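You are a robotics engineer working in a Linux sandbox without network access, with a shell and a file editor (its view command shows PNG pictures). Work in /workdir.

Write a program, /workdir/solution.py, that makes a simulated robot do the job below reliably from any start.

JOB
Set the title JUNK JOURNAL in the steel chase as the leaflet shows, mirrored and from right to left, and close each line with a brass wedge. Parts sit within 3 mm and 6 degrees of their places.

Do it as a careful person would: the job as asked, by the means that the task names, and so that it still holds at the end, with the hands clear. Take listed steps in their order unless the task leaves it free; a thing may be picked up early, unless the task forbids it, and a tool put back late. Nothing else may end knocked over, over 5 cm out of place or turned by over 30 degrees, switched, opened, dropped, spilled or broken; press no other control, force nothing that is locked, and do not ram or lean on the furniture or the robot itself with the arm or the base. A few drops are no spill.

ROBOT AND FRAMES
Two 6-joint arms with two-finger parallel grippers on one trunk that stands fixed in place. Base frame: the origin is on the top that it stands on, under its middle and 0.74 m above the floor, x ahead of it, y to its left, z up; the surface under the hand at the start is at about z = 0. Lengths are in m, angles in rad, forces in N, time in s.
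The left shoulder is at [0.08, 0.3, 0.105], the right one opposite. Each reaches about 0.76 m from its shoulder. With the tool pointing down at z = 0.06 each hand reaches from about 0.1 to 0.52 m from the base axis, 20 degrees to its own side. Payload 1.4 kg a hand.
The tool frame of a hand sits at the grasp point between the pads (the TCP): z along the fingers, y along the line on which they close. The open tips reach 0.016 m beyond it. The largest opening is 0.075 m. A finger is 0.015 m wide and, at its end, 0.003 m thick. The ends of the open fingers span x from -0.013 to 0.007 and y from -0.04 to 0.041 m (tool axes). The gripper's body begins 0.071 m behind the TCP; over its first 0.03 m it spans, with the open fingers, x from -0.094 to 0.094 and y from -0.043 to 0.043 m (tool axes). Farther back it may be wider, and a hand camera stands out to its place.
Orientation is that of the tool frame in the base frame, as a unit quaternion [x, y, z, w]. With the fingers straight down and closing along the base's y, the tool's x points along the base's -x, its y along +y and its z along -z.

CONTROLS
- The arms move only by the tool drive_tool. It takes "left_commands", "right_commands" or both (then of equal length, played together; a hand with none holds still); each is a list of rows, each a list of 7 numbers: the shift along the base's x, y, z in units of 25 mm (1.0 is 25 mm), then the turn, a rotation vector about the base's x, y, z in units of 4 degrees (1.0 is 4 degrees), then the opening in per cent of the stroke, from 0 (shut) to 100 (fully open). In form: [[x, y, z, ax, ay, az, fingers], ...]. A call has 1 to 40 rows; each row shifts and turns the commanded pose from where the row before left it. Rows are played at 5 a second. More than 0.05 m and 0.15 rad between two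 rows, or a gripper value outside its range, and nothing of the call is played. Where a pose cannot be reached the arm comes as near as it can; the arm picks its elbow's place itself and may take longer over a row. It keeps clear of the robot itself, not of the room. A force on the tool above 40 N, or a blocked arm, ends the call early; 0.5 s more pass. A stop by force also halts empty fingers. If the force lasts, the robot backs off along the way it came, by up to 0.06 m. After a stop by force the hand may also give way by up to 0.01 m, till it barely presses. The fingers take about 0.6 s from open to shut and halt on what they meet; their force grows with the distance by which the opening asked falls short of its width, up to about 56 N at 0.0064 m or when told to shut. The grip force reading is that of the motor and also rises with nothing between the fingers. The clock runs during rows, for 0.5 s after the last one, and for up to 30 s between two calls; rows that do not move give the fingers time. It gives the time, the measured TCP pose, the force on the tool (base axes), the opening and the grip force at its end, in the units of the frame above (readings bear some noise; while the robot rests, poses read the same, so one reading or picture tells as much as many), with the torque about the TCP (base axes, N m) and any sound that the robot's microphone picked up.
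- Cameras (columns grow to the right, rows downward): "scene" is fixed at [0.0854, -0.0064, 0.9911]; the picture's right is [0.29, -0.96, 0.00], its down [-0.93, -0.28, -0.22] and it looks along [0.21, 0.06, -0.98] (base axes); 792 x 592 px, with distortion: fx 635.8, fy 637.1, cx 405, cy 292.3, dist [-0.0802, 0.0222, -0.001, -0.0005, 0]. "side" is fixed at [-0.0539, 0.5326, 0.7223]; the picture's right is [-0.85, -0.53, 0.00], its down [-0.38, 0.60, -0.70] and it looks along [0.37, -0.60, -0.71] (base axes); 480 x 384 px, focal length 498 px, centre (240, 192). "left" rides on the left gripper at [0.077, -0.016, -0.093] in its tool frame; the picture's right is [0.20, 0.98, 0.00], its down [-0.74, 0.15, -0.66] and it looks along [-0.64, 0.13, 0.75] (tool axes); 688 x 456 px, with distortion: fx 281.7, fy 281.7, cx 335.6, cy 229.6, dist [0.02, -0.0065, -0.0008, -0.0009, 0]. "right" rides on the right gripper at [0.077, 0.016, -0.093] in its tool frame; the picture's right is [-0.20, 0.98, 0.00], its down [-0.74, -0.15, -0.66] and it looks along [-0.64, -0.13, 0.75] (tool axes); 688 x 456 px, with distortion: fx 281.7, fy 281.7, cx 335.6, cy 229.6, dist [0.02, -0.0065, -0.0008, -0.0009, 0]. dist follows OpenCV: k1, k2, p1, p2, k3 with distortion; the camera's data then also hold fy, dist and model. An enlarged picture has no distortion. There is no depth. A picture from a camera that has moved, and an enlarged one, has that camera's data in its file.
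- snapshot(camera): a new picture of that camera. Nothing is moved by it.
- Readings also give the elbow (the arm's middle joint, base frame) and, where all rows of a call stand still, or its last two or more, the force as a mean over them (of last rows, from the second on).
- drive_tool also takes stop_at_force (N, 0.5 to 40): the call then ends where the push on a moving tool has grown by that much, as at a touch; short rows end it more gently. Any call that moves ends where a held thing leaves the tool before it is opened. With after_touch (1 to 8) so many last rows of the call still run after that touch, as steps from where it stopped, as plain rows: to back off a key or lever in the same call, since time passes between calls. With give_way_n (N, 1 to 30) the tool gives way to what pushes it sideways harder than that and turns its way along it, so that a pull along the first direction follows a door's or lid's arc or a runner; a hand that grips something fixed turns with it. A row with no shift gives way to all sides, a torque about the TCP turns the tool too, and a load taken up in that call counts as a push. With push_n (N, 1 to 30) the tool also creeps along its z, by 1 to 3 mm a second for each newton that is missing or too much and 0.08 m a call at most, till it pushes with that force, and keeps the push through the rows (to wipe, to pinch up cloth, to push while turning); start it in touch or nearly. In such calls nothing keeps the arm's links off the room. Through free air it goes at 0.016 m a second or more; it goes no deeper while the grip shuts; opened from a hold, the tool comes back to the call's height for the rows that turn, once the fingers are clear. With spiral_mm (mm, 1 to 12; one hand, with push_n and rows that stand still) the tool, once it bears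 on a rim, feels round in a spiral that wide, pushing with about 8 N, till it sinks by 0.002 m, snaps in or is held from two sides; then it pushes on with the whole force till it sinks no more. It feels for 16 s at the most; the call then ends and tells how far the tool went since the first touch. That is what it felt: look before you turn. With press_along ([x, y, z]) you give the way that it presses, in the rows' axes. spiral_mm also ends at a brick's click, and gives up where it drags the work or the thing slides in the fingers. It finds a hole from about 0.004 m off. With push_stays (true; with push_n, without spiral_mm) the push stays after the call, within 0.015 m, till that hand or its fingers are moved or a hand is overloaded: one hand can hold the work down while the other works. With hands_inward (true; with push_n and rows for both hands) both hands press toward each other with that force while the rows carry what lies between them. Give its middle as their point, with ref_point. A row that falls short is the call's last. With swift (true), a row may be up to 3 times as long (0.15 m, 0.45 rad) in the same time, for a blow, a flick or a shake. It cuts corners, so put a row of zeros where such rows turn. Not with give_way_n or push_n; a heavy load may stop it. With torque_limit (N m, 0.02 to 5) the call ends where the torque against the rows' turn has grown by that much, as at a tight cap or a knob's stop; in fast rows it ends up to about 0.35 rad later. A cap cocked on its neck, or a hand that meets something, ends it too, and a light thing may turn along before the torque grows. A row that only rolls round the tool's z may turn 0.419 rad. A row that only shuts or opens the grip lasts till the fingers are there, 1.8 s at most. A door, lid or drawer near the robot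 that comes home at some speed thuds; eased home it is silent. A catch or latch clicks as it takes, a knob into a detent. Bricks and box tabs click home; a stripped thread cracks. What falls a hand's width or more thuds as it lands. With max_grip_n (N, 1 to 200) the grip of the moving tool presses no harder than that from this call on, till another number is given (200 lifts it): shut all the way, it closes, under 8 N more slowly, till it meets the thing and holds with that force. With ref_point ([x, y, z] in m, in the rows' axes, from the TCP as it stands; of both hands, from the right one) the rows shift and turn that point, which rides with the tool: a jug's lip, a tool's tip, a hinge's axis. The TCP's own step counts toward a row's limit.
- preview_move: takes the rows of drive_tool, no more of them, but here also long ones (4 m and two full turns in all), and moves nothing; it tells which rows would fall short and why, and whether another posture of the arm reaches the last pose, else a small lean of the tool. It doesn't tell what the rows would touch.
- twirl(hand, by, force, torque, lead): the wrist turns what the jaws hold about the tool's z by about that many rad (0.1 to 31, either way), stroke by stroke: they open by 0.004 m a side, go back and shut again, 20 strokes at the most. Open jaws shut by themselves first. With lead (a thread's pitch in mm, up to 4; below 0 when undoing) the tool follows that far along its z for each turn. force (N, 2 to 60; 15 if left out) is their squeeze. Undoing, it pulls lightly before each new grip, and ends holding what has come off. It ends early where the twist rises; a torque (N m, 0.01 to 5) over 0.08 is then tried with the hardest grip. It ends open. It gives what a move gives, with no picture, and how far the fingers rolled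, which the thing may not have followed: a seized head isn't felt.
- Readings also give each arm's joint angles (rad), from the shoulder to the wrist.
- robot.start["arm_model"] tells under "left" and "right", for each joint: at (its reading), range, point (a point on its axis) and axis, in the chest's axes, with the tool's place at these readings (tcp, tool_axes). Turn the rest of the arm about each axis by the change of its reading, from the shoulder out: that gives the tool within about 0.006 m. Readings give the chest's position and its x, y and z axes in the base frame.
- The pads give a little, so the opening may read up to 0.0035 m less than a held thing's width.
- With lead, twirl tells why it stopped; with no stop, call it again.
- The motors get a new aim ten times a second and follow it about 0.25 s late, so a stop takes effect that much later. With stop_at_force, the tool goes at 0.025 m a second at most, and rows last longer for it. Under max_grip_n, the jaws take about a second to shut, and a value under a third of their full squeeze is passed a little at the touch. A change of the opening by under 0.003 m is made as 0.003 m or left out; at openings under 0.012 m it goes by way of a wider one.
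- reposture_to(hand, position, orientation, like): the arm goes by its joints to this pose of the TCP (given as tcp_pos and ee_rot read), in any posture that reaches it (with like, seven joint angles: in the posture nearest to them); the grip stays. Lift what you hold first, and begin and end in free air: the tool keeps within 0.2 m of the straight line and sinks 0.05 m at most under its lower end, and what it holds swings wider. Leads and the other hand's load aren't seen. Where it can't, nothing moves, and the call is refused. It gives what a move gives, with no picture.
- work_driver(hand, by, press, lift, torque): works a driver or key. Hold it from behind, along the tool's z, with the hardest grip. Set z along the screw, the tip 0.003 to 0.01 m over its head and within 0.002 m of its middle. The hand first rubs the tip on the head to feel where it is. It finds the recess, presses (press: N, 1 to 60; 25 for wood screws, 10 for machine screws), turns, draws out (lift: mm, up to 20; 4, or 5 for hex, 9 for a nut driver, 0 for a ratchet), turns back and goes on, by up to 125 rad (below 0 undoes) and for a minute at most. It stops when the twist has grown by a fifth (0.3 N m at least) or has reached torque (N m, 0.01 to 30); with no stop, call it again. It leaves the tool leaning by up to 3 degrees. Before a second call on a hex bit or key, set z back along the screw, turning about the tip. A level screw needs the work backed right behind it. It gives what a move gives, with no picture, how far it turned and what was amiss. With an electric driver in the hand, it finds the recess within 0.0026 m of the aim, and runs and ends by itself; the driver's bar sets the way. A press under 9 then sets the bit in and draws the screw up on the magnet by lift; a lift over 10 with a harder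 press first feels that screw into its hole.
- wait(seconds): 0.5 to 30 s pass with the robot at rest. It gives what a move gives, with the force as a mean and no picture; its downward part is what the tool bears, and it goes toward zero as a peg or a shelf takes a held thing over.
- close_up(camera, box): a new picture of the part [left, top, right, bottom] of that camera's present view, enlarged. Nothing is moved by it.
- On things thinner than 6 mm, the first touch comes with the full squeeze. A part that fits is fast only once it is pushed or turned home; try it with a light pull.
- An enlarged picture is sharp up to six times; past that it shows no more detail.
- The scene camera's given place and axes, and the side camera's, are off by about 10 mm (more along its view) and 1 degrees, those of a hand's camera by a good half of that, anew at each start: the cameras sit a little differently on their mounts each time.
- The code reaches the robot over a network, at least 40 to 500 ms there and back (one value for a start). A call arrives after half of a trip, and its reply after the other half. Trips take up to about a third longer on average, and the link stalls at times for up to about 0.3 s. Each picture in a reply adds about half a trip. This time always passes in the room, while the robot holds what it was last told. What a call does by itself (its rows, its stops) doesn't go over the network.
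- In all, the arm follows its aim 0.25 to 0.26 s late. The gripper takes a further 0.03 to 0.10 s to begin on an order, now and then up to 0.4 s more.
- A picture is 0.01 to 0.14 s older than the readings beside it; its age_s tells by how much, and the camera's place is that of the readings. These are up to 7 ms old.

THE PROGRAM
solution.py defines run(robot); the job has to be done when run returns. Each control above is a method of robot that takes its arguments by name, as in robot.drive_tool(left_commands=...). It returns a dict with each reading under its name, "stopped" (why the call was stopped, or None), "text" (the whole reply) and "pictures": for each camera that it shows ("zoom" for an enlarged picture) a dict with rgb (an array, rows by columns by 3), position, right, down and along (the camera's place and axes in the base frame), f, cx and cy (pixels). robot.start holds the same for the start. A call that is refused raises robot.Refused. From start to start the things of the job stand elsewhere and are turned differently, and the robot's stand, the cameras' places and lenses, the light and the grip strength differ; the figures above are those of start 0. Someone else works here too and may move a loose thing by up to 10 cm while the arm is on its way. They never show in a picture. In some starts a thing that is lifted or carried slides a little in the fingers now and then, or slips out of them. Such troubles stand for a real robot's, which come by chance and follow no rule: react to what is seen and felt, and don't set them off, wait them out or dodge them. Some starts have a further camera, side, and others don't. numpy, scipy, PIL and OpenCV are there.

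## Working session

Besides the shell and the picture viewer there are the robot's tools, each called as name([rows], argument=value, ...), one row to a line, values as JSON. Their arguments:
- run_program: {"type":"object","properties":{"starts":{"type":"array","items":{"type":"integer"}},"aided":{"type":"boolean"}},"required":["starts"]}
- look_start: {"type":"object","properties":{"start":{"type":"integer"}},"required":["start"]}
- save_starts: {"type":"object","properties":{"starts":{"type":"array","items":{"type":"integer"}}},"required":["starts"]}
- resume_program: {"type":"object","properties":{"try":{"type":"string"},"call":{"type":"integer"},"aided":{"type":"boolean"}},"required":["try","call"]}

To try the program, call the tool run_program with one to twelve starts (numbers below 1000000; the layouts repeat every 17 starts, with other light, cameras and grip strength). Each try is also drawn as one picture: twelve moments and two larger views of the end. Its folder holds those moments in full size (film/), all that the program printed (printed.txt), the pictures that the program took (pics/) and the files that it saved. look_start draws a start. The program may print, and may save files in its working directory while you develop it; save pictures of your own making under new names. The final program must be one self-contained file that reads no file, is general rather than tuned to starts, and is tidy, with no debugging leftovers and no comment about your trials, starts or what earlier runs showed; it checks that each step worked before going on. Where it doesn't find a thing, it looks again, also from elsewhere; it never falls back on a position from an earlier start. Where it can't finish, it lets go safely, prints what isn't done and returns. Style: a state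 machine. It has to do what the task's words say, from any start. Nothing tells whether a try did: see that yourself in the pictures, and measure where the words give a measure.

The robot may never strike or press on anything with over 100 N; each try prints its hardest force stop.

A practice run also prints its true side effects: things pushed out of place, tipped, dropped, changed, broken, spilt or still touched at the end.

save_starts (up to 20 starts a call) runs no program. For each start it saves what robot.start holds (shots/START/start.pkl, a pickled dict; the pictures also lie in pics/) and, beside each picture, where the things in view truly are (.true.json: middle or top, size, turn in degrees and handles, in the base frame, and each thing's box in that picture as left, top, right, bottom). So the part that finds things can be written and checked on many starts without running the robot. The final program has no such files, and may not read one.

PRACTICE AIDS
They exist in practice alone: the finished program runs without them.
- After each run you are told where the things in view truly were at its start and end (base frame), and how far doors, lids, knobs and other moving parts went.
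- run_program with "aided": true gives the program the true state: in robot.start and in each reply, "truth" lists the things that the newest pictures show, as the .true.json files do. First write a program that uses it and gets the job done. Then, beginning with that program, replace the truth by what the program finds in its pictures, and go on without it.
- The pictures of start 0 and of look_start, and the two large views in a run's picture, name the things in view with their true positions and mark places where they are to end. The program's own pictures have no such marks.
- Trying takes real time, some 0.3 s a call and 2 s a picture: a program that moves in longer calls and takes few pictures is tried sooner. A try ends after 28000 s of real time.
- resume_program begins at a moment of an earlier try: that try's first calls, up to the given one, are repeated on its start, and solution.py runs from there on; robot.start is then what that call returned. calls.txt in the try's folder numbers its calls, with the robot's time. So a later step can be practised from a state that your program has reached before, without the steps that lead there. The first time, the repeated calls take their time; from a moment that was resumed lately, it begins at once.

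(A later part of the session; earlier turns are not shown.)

View /workdir/pics/a.png

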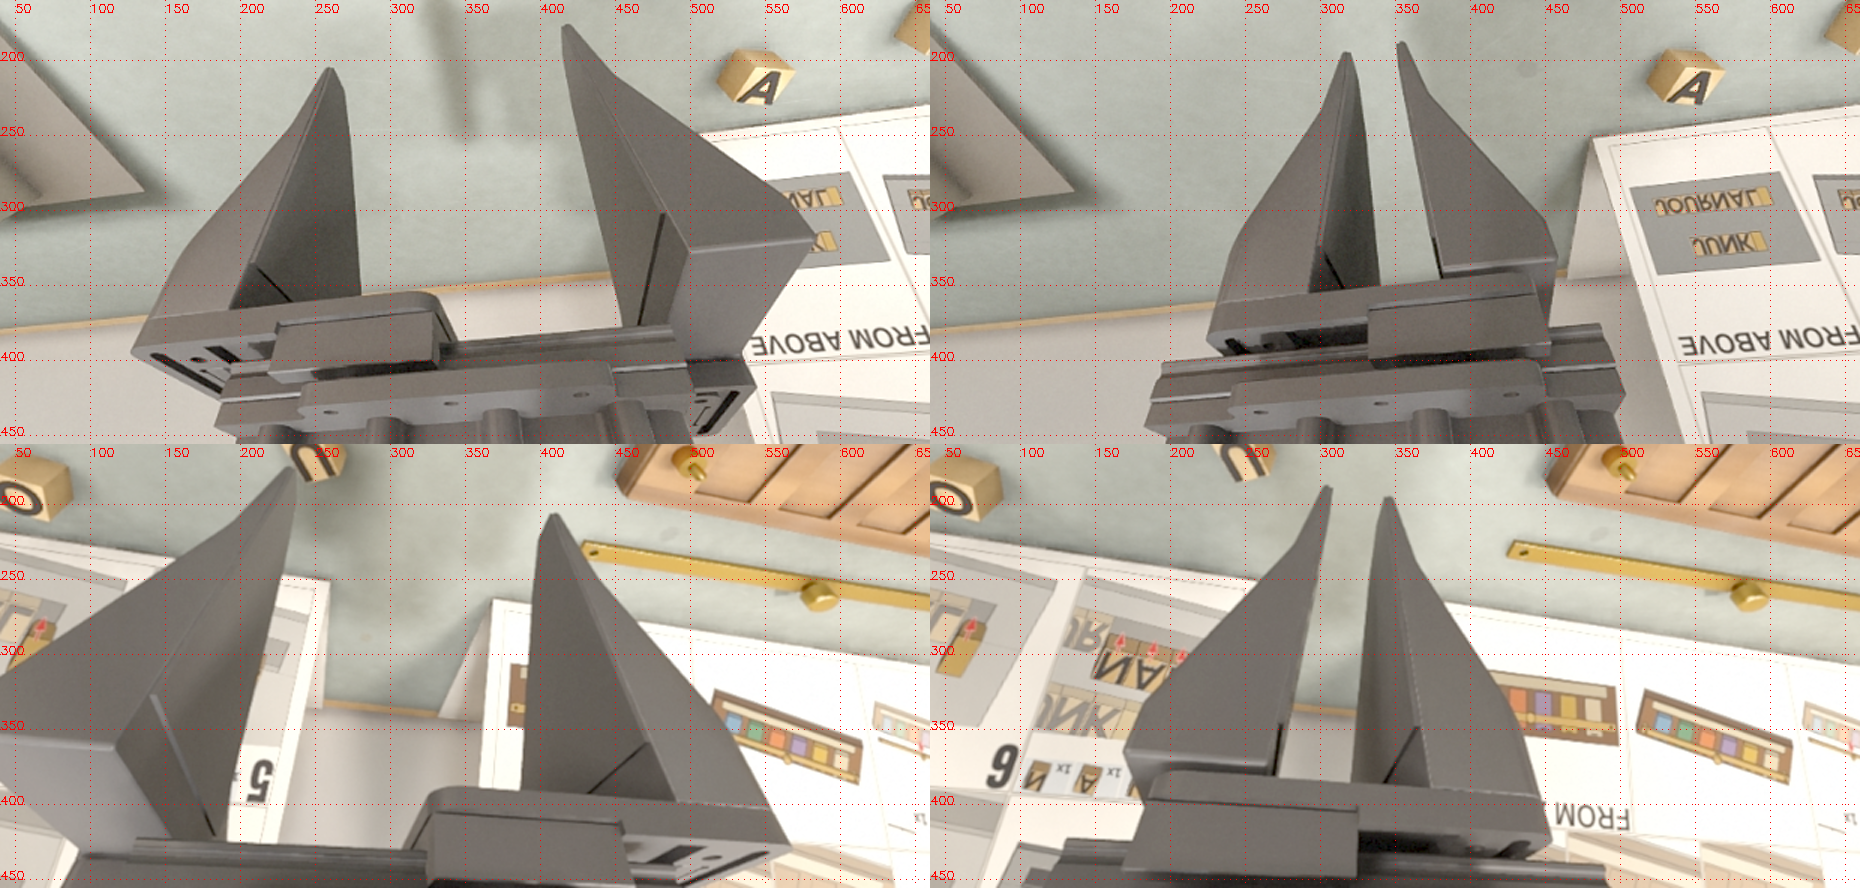

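View /workdir/pics/b.png

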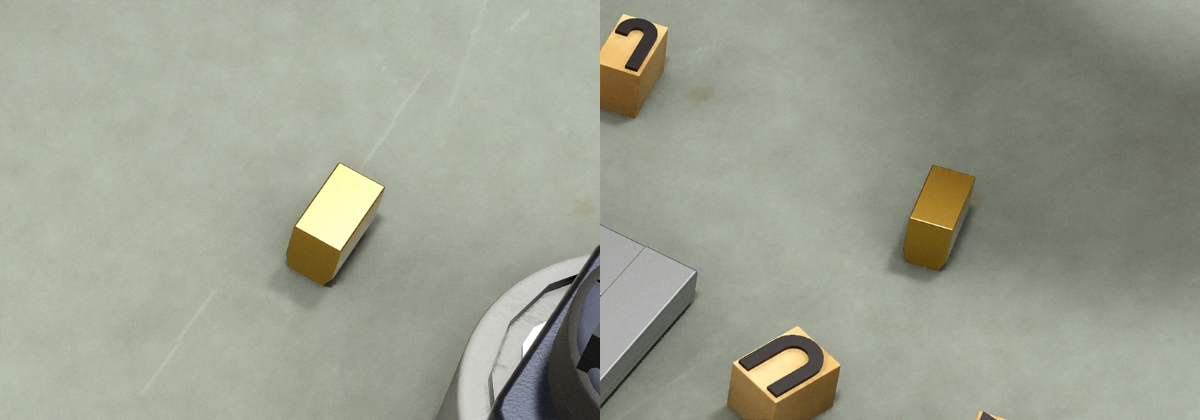

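```bash
cd /workdir && ls && cat kin.py && cat dev.py
```

```text
__pycache__
cal.pkl
dev.py
glyph_imgs.pkl
glyphs.pkl
kin.py
layout.py
meas.py
meas2.py
pics
runs
shots
solution.py
start0
survey.py
survey2.py
t1.py
t2.py
t3.py
t4.py
t5.py
t6.py
t7.py
vis0.py
import numpy as np, pickle
from scipy.spatial.transform import Rotation as Rot
def rv(v): return Rot.from_rotvec(v).as_matrix()
def down(yaw): return rv([0,0,yaw])@np.diag([-1.,1,-1])
class Kin:
    def __init__(s,m,chest):
        k=[0,1,3,4,5,6]
        s.at=np.array(m['at'])[k]; s.range=np.array(m['range'])[k]
        s.point=np.array(m['point'])[k]+chest
        s.axis=np.array(m['axis'])[k]; s.axis/=np.linalg.norm(s.axis,axis=1)[:,None]
        s.tcp=np.array(m['tcp'])+chest
        s.R=Rot.from_matrix(np.array(m['tool_axes']).T).as_matrix()
    def fk(s,q):
        R=np.eye(3);t=np.zeros(3);ax=[];pt=[]
        for i in range(6):
            ax.append(R@s.axis[i]);pt.append(R@s.point[i]+t)
            Ri=rv(s.axis[i]*(q[i]-s.at[i]))
            t=t+R@(s.point[i]-Ri@s.point[i]);R=R@Ri
        p=R@s.tcp+t
        ax=np.array(ax);pt=np.array(pt)
        J=np.vstack([np.cross(ax,p-pt).T,ax.T])
        return p,R@s.R,J
    def ik(s,p,R,q=None):
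        q=s.at.copy() if q is None else q.copy()
        for _ in range(60):
            a,B,J=s.fk(q)
            e=np.r_[p-a,Rot.from_matrix(R@B.T).as_rotvec()]
            if np.linalg.norm(e)<1e-5: return q
            d=np.linalg.solve(J.T@J+1e-5*np.eye(6),J.T@e)
            q+=d*min(1,.4/np.abs(d).max())
        return None
if __name__=='__main__':
    d=pickle.load(open('shots/0/start.pkl','rb'))
    K=Kin(d['arm_model']['right'],np.array(d['chest position']))
    print(K.fk(K.at)[:2])
    for yaw in (0,90):
      print('yaw',yaw)
      for z in (0.03,0.06,0.1,0.15,0.2,0.3):
        s=''
        for r in np.arange(.1,.72,.05):
            q=K.ik(np.array([.06+r,-.3,z]),down(np.radians(yaw)))
            if q is None: s+=f' {r:.2f}:--'
            else:
                m=np.minimum(q-K.range[:,0],K.range[:,1]-q)
                s+=f' {r:.2f}:J{m.argmin()+1}{m.min():+.2f}'
        print(z,s)
import numpy as np, pickle
from scipy.spatial.transform import Rotation as Rot
from kin import *
LOG=[]
class A:
    def __init__(s,robot,side):
        s.r=robot;s.side=side;s.last=robot.start;s.grip=100
        s.kin=Kin(robot.start['arm_model'][side],np.array(robot.start['chest position']))
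        s.cp,s.cR=s.pose()
    def pose(s):
        return np.array(s.last[s.side+'_tcp_pos']),Rot.from_quat(s.last[s.side+'_ee_rot']).as_matrix()
    def go(s,p,R,grip=None,step=.02,ang=.12,hold=1,**kw):
        if grip is not None:s.grip=grip
        d=np.array(p)-s.cp;w=Rot.from_matrix(R@s.cR.T).as_rotvec()
        n=max(1,int(np.ceil(max(np.linalg.norm(d)/step,np.linalg.norm(w)/ang))))
        rows=[list(d/n/.025)+list(np.degrees(w)/n/4)+[s.grip]]*n+[[0]*6+[s.grip]]*hold
        for i in range(0,len(rows),40): s.drive(rows[i:i+40],**kw)
        s.cp,s.cR=np.array(p,float),R
        return s.last
    def drive(s,rows,**kw):
        s.last=s.r.drive_tool(**{s.side+'_commands':[[float(x) for x in r] for r in rows]},**kw)
        if s.last['stopped']:print('STOP',s.last['stopped'])
        return s.last
    def snap(s,tag,box=None,cam=None):
        cam=cam or s.side
        r=s.r.snapshot(camera=cam) if box is None else s.r.close_up(camera=cam,box=box)
        pic=list(r['pictures'].values())[0]
        LOG.append(dict(tag=tag,side=s.side,cam=cam,box=box,pic=pic,read={k:v for k,v in s.last.items() if k!='pictures'},cmd=(s.cp,s.cR),truth=r.get('truth')))
        return pic
def save(robot): pickle.dump((robot.start,LOG),open('log.pkl','wb'))
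def lg(R): return Rot.from_matrix(R).as_rotvec()
class J(A):
    def __init__(s,robot,side):
        A.__init__(s,robot,side); s.qc=s.q()
    def q(s):
        q0=np.array(s.last[s.side+'_joint angles'])[[0,1,3,4,5,6]]
        return q0
    def path(s,Q,grip=None,hold=0,**kw):
        if grip is not None:s.grip=grip
        rows=[];p,R,_=s.kin.fk(s.qc)
        for q in Q:
            p2,R2,_=s.kin.fk(q); rows.append(list((p2-p)/.025)+list(np.degrees(lg(R2@R.T))/4)+[s.grip]);p,R=p2,R2
        rows+=[[0]*6+[s.grip]]*hold
        for i in range(0,len(rows),40):
            s.drive(rows[i:i+40],**kw)
            if 'out of reach' in s.last['text']: print('REACH',s.last['text'][-400:])
        s.qc=np.array(Q[-1]);s.cp,s.cR=p,R
    def to(s,q,**kw):
        d=q-s.qc;p,R,_=s.kin.fk(s.qc);p2,R2,_=s.kin.fk(q)
        n=int(max(np.abs(d).max()/.09,np.linalg.norm(p2-p)/.02,np.linalg.norm(lg(R2@R.T))/.11))+1
        s.path([s.qc+d*(k+1)/n for k in range(n)],**kw)
    def rec(s,tag): LOG.append(dict(tag=tag,side=s.side,qc=s.qc.copy(),read={k:v for k,v in s.last.items() if k not in('pictures','truth')}))
```

```bash
cd /workdir && cat vis0.py && cat layout.py && cat solution.py && cat t4.py && ls runs && ls start0 start0/pics
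```

```text
import numpy as np, cv2
from scipy.spatial.transform import Rotation as Rot
def rv(v): return cv2.Rodrigues(np.asarray(v,float))[0]
def lg(R): return Rot.from_matrix(R).as_rotvec()
def pose(R=None,p=(0,0,0)):
    T=np.eye(4)
    if R is not None:T[:3,:3]=R
    T[:3,3]=p;return T
inv=np.linalg.inv
def ap(T,P): return np.asarray(P)@T[:3,:3].T+T[:3,3]
def step(d): return pose(rv(d[3:]),d[:3])
def diff(T): return np.r_[T[:3,3],lg(T[:3,:3])]
class View:
    def __init__(s,pic):
        s.rgb=pic['rgb'];s.f=np.array([pic['f'],pic.get('fy',pic['f'])]);s.c=np.array([pic['cx'],pic['cy']])-.5
        s.dist=pic.get('dist')
        s.T=pose(Rot.from_matrix(np.array([pic['right'],pic['down'],pic['along']]).T).as_matrix(),pic['position'])
        s.img=np.log(cv2.GaussianBlur(s.rgb.astype(np.float32),(0,0),.7)+20)
    def proj(s,P):
        x=P[...,0]/P[...,2];y=P[...,1]/P[...,2]
        if s.dist is not None:
            k1,k2,p1,p2,k3=s.dist;r=x*x+y*y;g=1+r*(k1+r*(k2+r*k3))
            x,y=x*g+2*p1*x*y+p2*(r+2*x*x),y*g+p1*(r+2*y*y)+2*p2*x*y
        return np.stack([x,y],-1)*s.f+s.c
    def samp(s,uv):
        return cv2.remap(s.img,uv[...,0].astype(np.float32),uv[...,1].astype(np.float32),cv2.INTER_LINEAR,borderMode=cv2.BORDER_REPLICATE)
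def edges(v,Pc,Dc,r):
    u=v.proj(Pc);t=v.proj(Pc+1e-4*Dc)-u;t/=np.linalg.norm(t,axis=1)[:,None];n=t[:,::-1]*[1,-1]
    s=np.arange(-r-1,r+1.01,.5)
    pr=sum(v.samp(u[:,None]+s[None,:,None]*n[:,None]+k*t[:,None]) for k in (-1.5,0,1.5))/3
    d=pr[:,3:]-pr[:,:-3];s=(s[3:]+s[:-3])/2
    m=d.mean(2);g=np.sqrt(m**2+9*((d-m[...,None])**2).sum(2))
    i=(g*np.exp(-.5*(s/r)**2)).argmax(1).clip(1,len(s)-2);k=np.arange(len(u))
    a,b,c=g[k,i-1],g[k,i],g[k,i+1]
    o=s[i]+.5*np.clip(.5*(a-c)/np.minimum(a-2*b+c,-1e-6),-1,1)
    h,w=v.rgb.shape[:2]
    ok=(u[:,0]>3)&(u[:,0]<w-4)&(u[:,1]>3)&(u[:,1]<h-4)&(b>.04)&(Pc[:,2]>.02)
    return u+o[:,None]*n,n,ok
def poly(q,z,ds):
    P=[];D=[]
    for a,b in zip(q,np.roll(q,-1,0)):
        a=np.r_[a,z] if len(a)==2 else a;b=np.r_[b,z] if len(b)==2 else b
        l=np.linalg.norm(b-a);k=max(2,int(l/ds));u=(np.arange(k)+.5)/k
        P.append(a+u[:,None]*(b-a));D.append(np.tile((b-a)/l,(k,1)))
    return np.vstack(P),np.vstack(D)
def rect(x0,x1,y0,y1): return np.array([(x0,y0),(x1,y0),(x1,y1),(x0,y1)])
CH=[poly(r,.016,.004) for r in (rect(-.105,.105,-.0625,.0625),rect(-.04815,.04815,.0165,.044),rect(-.08,.08,-.044,-.0165))]
CP=np.vstack([c[0] for c in CH]);CD=np.vstack([c[1] for c in CH])
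def fit(v,T,P,D,rs=(24,16,10,6,4,3,3)):
    for r in rs:
        q,n,ok=edges(v,ap(T,P),D@T[:3,:3].T,r)
        for _ in range(4):
            res=lambda T:((v.proj(ap(T,P))-q)*n).sum(1)
            e=res(T);J=np.array([(res(T@step(np.eye(6)[k]*1e-5))-e)/1e-5 for k in range(6)]).T
            w=ok/(1+(e/(r/6))**2)**2
            H=J.T@(J*w[:,None])+np.diag([1e3]*3+[1e2]*3)
            T=T@step(-np.linalg.solve(H,J.T@(w*e)))
    return T,(ok&(np.abs(e)<1)).mean(),np.sqrt((w*e*e).sum()/w.sum())
def draw(v,T,P,im=None,col=(0,0,255)):
    im=v.rgb[:,:,::-1].copy() if im is None else im
    for u in v.proj(ap(T,P)):
        if np.all(np.abs(u)<3000): cv2.circle(im,(int(u[0]*16),int(u[1]*16)),14,col,-1,cv2.LINE_AA,4)
    return im
import pickle, json, numpy as np, cv2, glob
def things(s):
    out={}
    for f in glob.glob(f'shots/{s}/pics/*.true.json'):
        for x in json.load(open(f))['things']:
            out[(x['name'],tuple(x['centre']))]=x
    return list(out.values())
if __name__=='__main__':
  ims=[]
  for s in range(17):
    im=np.full((340,660,3),255,np.uint8)
    P=lambda x,y:(int(280-y*450),int(320-x*450))
    for y in (.3,-.3): cv2.circle(im,P(.06,y),15,(0,0,0),2)
    cv2.circle(im,P(0,0),20,(0,0,0),1)
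    T=things(s)
    n=0
    for x in T:
        c=np.array(x['centre'][:2]);a=np.radians(x['yaw']);R=np.array([[np.cos(a),-np.sin(a)],[np.sin(a),np.cos(a)]])
        q=[c+R@(np.array(x['size'][:2])*k/2) for k in [(1,1),(1,-1),(-1,-1),(-1,1)]]
        cv2.polylines(im,[np.array([P(*v) for v in q])],True,(0,0,0))
        if 'letter' in x['name'] or 'wedge' in x['name']:
            n+=1
            cv2.putText(im,x['name'].split()[1][0].upper(),P(*(c+[0,-.015])),0,.45,(255,0,0),1)
        if x['tilt']: print(s,x)
    print(s,n,set(x['name'] for x in T if 'letter' not in x['name']))
    cv2.putText(im,str(s),(10,30),0,1,(0,0,255),2)
    cv2.rectangle(im,(0,0),(659,339),(0,0,0))
    ims.append(im)
  ims.append(np.zeros_like(ims[0]))
  cv2.imwrite('pics/layouts.png',np.vstack([np.hstack(ims[r*3:r*3+3]) for r in range(6)]))
import sys; sys.path.insert(0,'/workdir')
from dev import *
import vis0
def box(v,p,half,T=None):
    u=v.proj(vis0.ap(np.linalg.inv(v.T),p)); h,w=v.rgb.shape[:2]
    x=np.clip(u[0]-half,0,w-2*half); hy=half*h/w; y=np.clip(u[1]-hy,0,h-2*hy)
    return [int(x),int(y),int(x+2*half),int(y+2*hy)]
def run(robot):
    rng=np.random.default_rng(1)
    T=robot.start['truth']
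    c=np.array([t for t in T if 'chase' in t['name']][0]['centre'])
    arms={s:J(robot,s) for s in ('right','left')}
    for s,a in arms.items():
        q=a.qc.copy();q[0]=-.5;a.to(q)
    v=vis0.View(a.snap('scene',cam='scene'))
    a.snap('scene_chase',box(v,c,125),cam='scene')
    for t in T:
        if 'letter' in t['name'] or 'wedge' in t['name']:
            a.snap(t,box(v,t['centre'],66),cam='scene')
    for s,a in arms.items():
        park=a.qc.copy();n=0
        q=park.copy();q[0]=.3;a.to(q)
        while n<30:
            y=rng.uniform(-1.4,2.6)*(1 if s=='right' else -1)
            p=c+rv([0,0,y])@np.array([rng.uniform(-.02,.06),rng.uniform(-.04,.04),0]);p[2]=rng.uniform(.075,.13)
            R=down(y)@rv([rng.normal()*.05,rng.uniform(-.15,.4),0])
            q0=a.kin.at.copy();q0[0]=.7;q0[5]=.7-abs(y)*np.sign(y)*(1 if s=='right' else -1)
            q=a.kin.ik(p,R,q0)
            if q is None or np.any(q<a.kin.range[:,0]+.05) or np.any(q>a.kin.range[:,1]-.05):continue
            if min(a.kin.fk(a.qc+(q-a.qc)*u)[0][2] for u in np.linspace(0,1,9))<.068:continue
            a.to(q,hold=2);n+=1
            v=vis0.View(a.snap('chase'))
            if n%2==0:
                near=[t for t in T if ('letter' in t['name'] or 'wedge' in t['name'])]
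                rng.shuffle(near)
                for t in near:
                    P=vis0.ap(np.linalg.inv(v.T),t['centre']);u=v.proj(P)
                    if P[2]>.08 and np.linalg.norm(P)<.24 and 50<u[0]<640 and 40<u[1]<190:
                        a.snap(t,box(v,t['centre'],85));break
        q=park.copy();q[0]=a.qc[0];a.to(q);a.to(park)
    save(robot)
from vis0 import *
import pickle,kin,sys
from scipy.optimize import least_squares
np.set_printoptions(precision=2,suppress=True,linewidth=170)
out=pickle.load(open('cal.pkl','rb'))
for (run,sd),o in out.items():
    K=kin.Kin(o[0][7],np.array(o[0][8]));C=o[0][6]
    def FK(q): p,R,_=K.fk(q);return pose(R,p)
    Ms=[inv(FK(x[0]))@x[2] for x in o]
    M0=pose(Rot.from_matrix([m[:3,:3] for m in Ms]).mean().as_matrix(),np.mean([m[:3,3] for m in Ms],0))
    print(run,sd,'M0',M0[:3,3]*1e3,np.degrees(lg(M0[:3,:3])))
    Q=np.array([K.ik((x[2]@inv(M0))[:3,3],(x[2]@inv(M0))[:3,:3],x[0]) for x in o])
    S=np.sign(np.diff(np.vstack([Q[:1],Q]),axis=0))
    def tau(q):
        p,R,J=K.fk(q); g=np.array([0,0,-1.]); c=-R[:,2]*.11-R[:,0]*.04
        return J[:3].T@g+J[3:].T@np.cross(c,g)
    TA=np.array([tau(q) for q in Q])
    for mode in (0,1,2,3):
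        def res(x,raw=False):
            r=[]
            for q,s,t,y in zip(Q,S,TA,o):
                dq=x[:6]+(mode&1)*x[15:21]*t+(mode>>1)*x[21:27]*s
                Tt=FK(q+dq); Tm=C@step([x[12],x[13],0,0,0,x[14]])@inv(y[3])@inv(M0@step(x[6:12]))
                r.append(np.r_[(Tm[:3,3]-Tt[:3,3])*1e3,np.degrees(lg(Tm[:3,:3]@Tt[:3,:3].T))])
            r=np.array(r)
            return r if raw else np.r_[(r/[.7,.7,.7,.25,.25,.25]).ravel(),x/np.r_[[.04]*6,[.004]*3,[.007]*3,.0005,.0005,.005,[.2]*6,[.01]*6]]
        f=least_squares(res,np.zeros(27),loss='soft_l1',x_scale=.01)
        r=res(f.x,True);x=f.x*1e3
        print(' mode',mode,'rms',1.48*np.median(np.abs(r),0),'dq',x[:6].round(0),'mount',x[6:12].round(1), 'comp',x[15:21].round(0) if mode&1 else '','back',x[21:].round(1) if mode>1 else '')
002_start1
003_start0
004_start5
005_start5
007_start5
008_start22
009_start22
010_start22
010_start42
start0:
pics

start0/pics:
000_left.json
000_left.png
000_right.json
000_right.png
000_scene.json
000_scene.png
000_side.json
000_side.png
```

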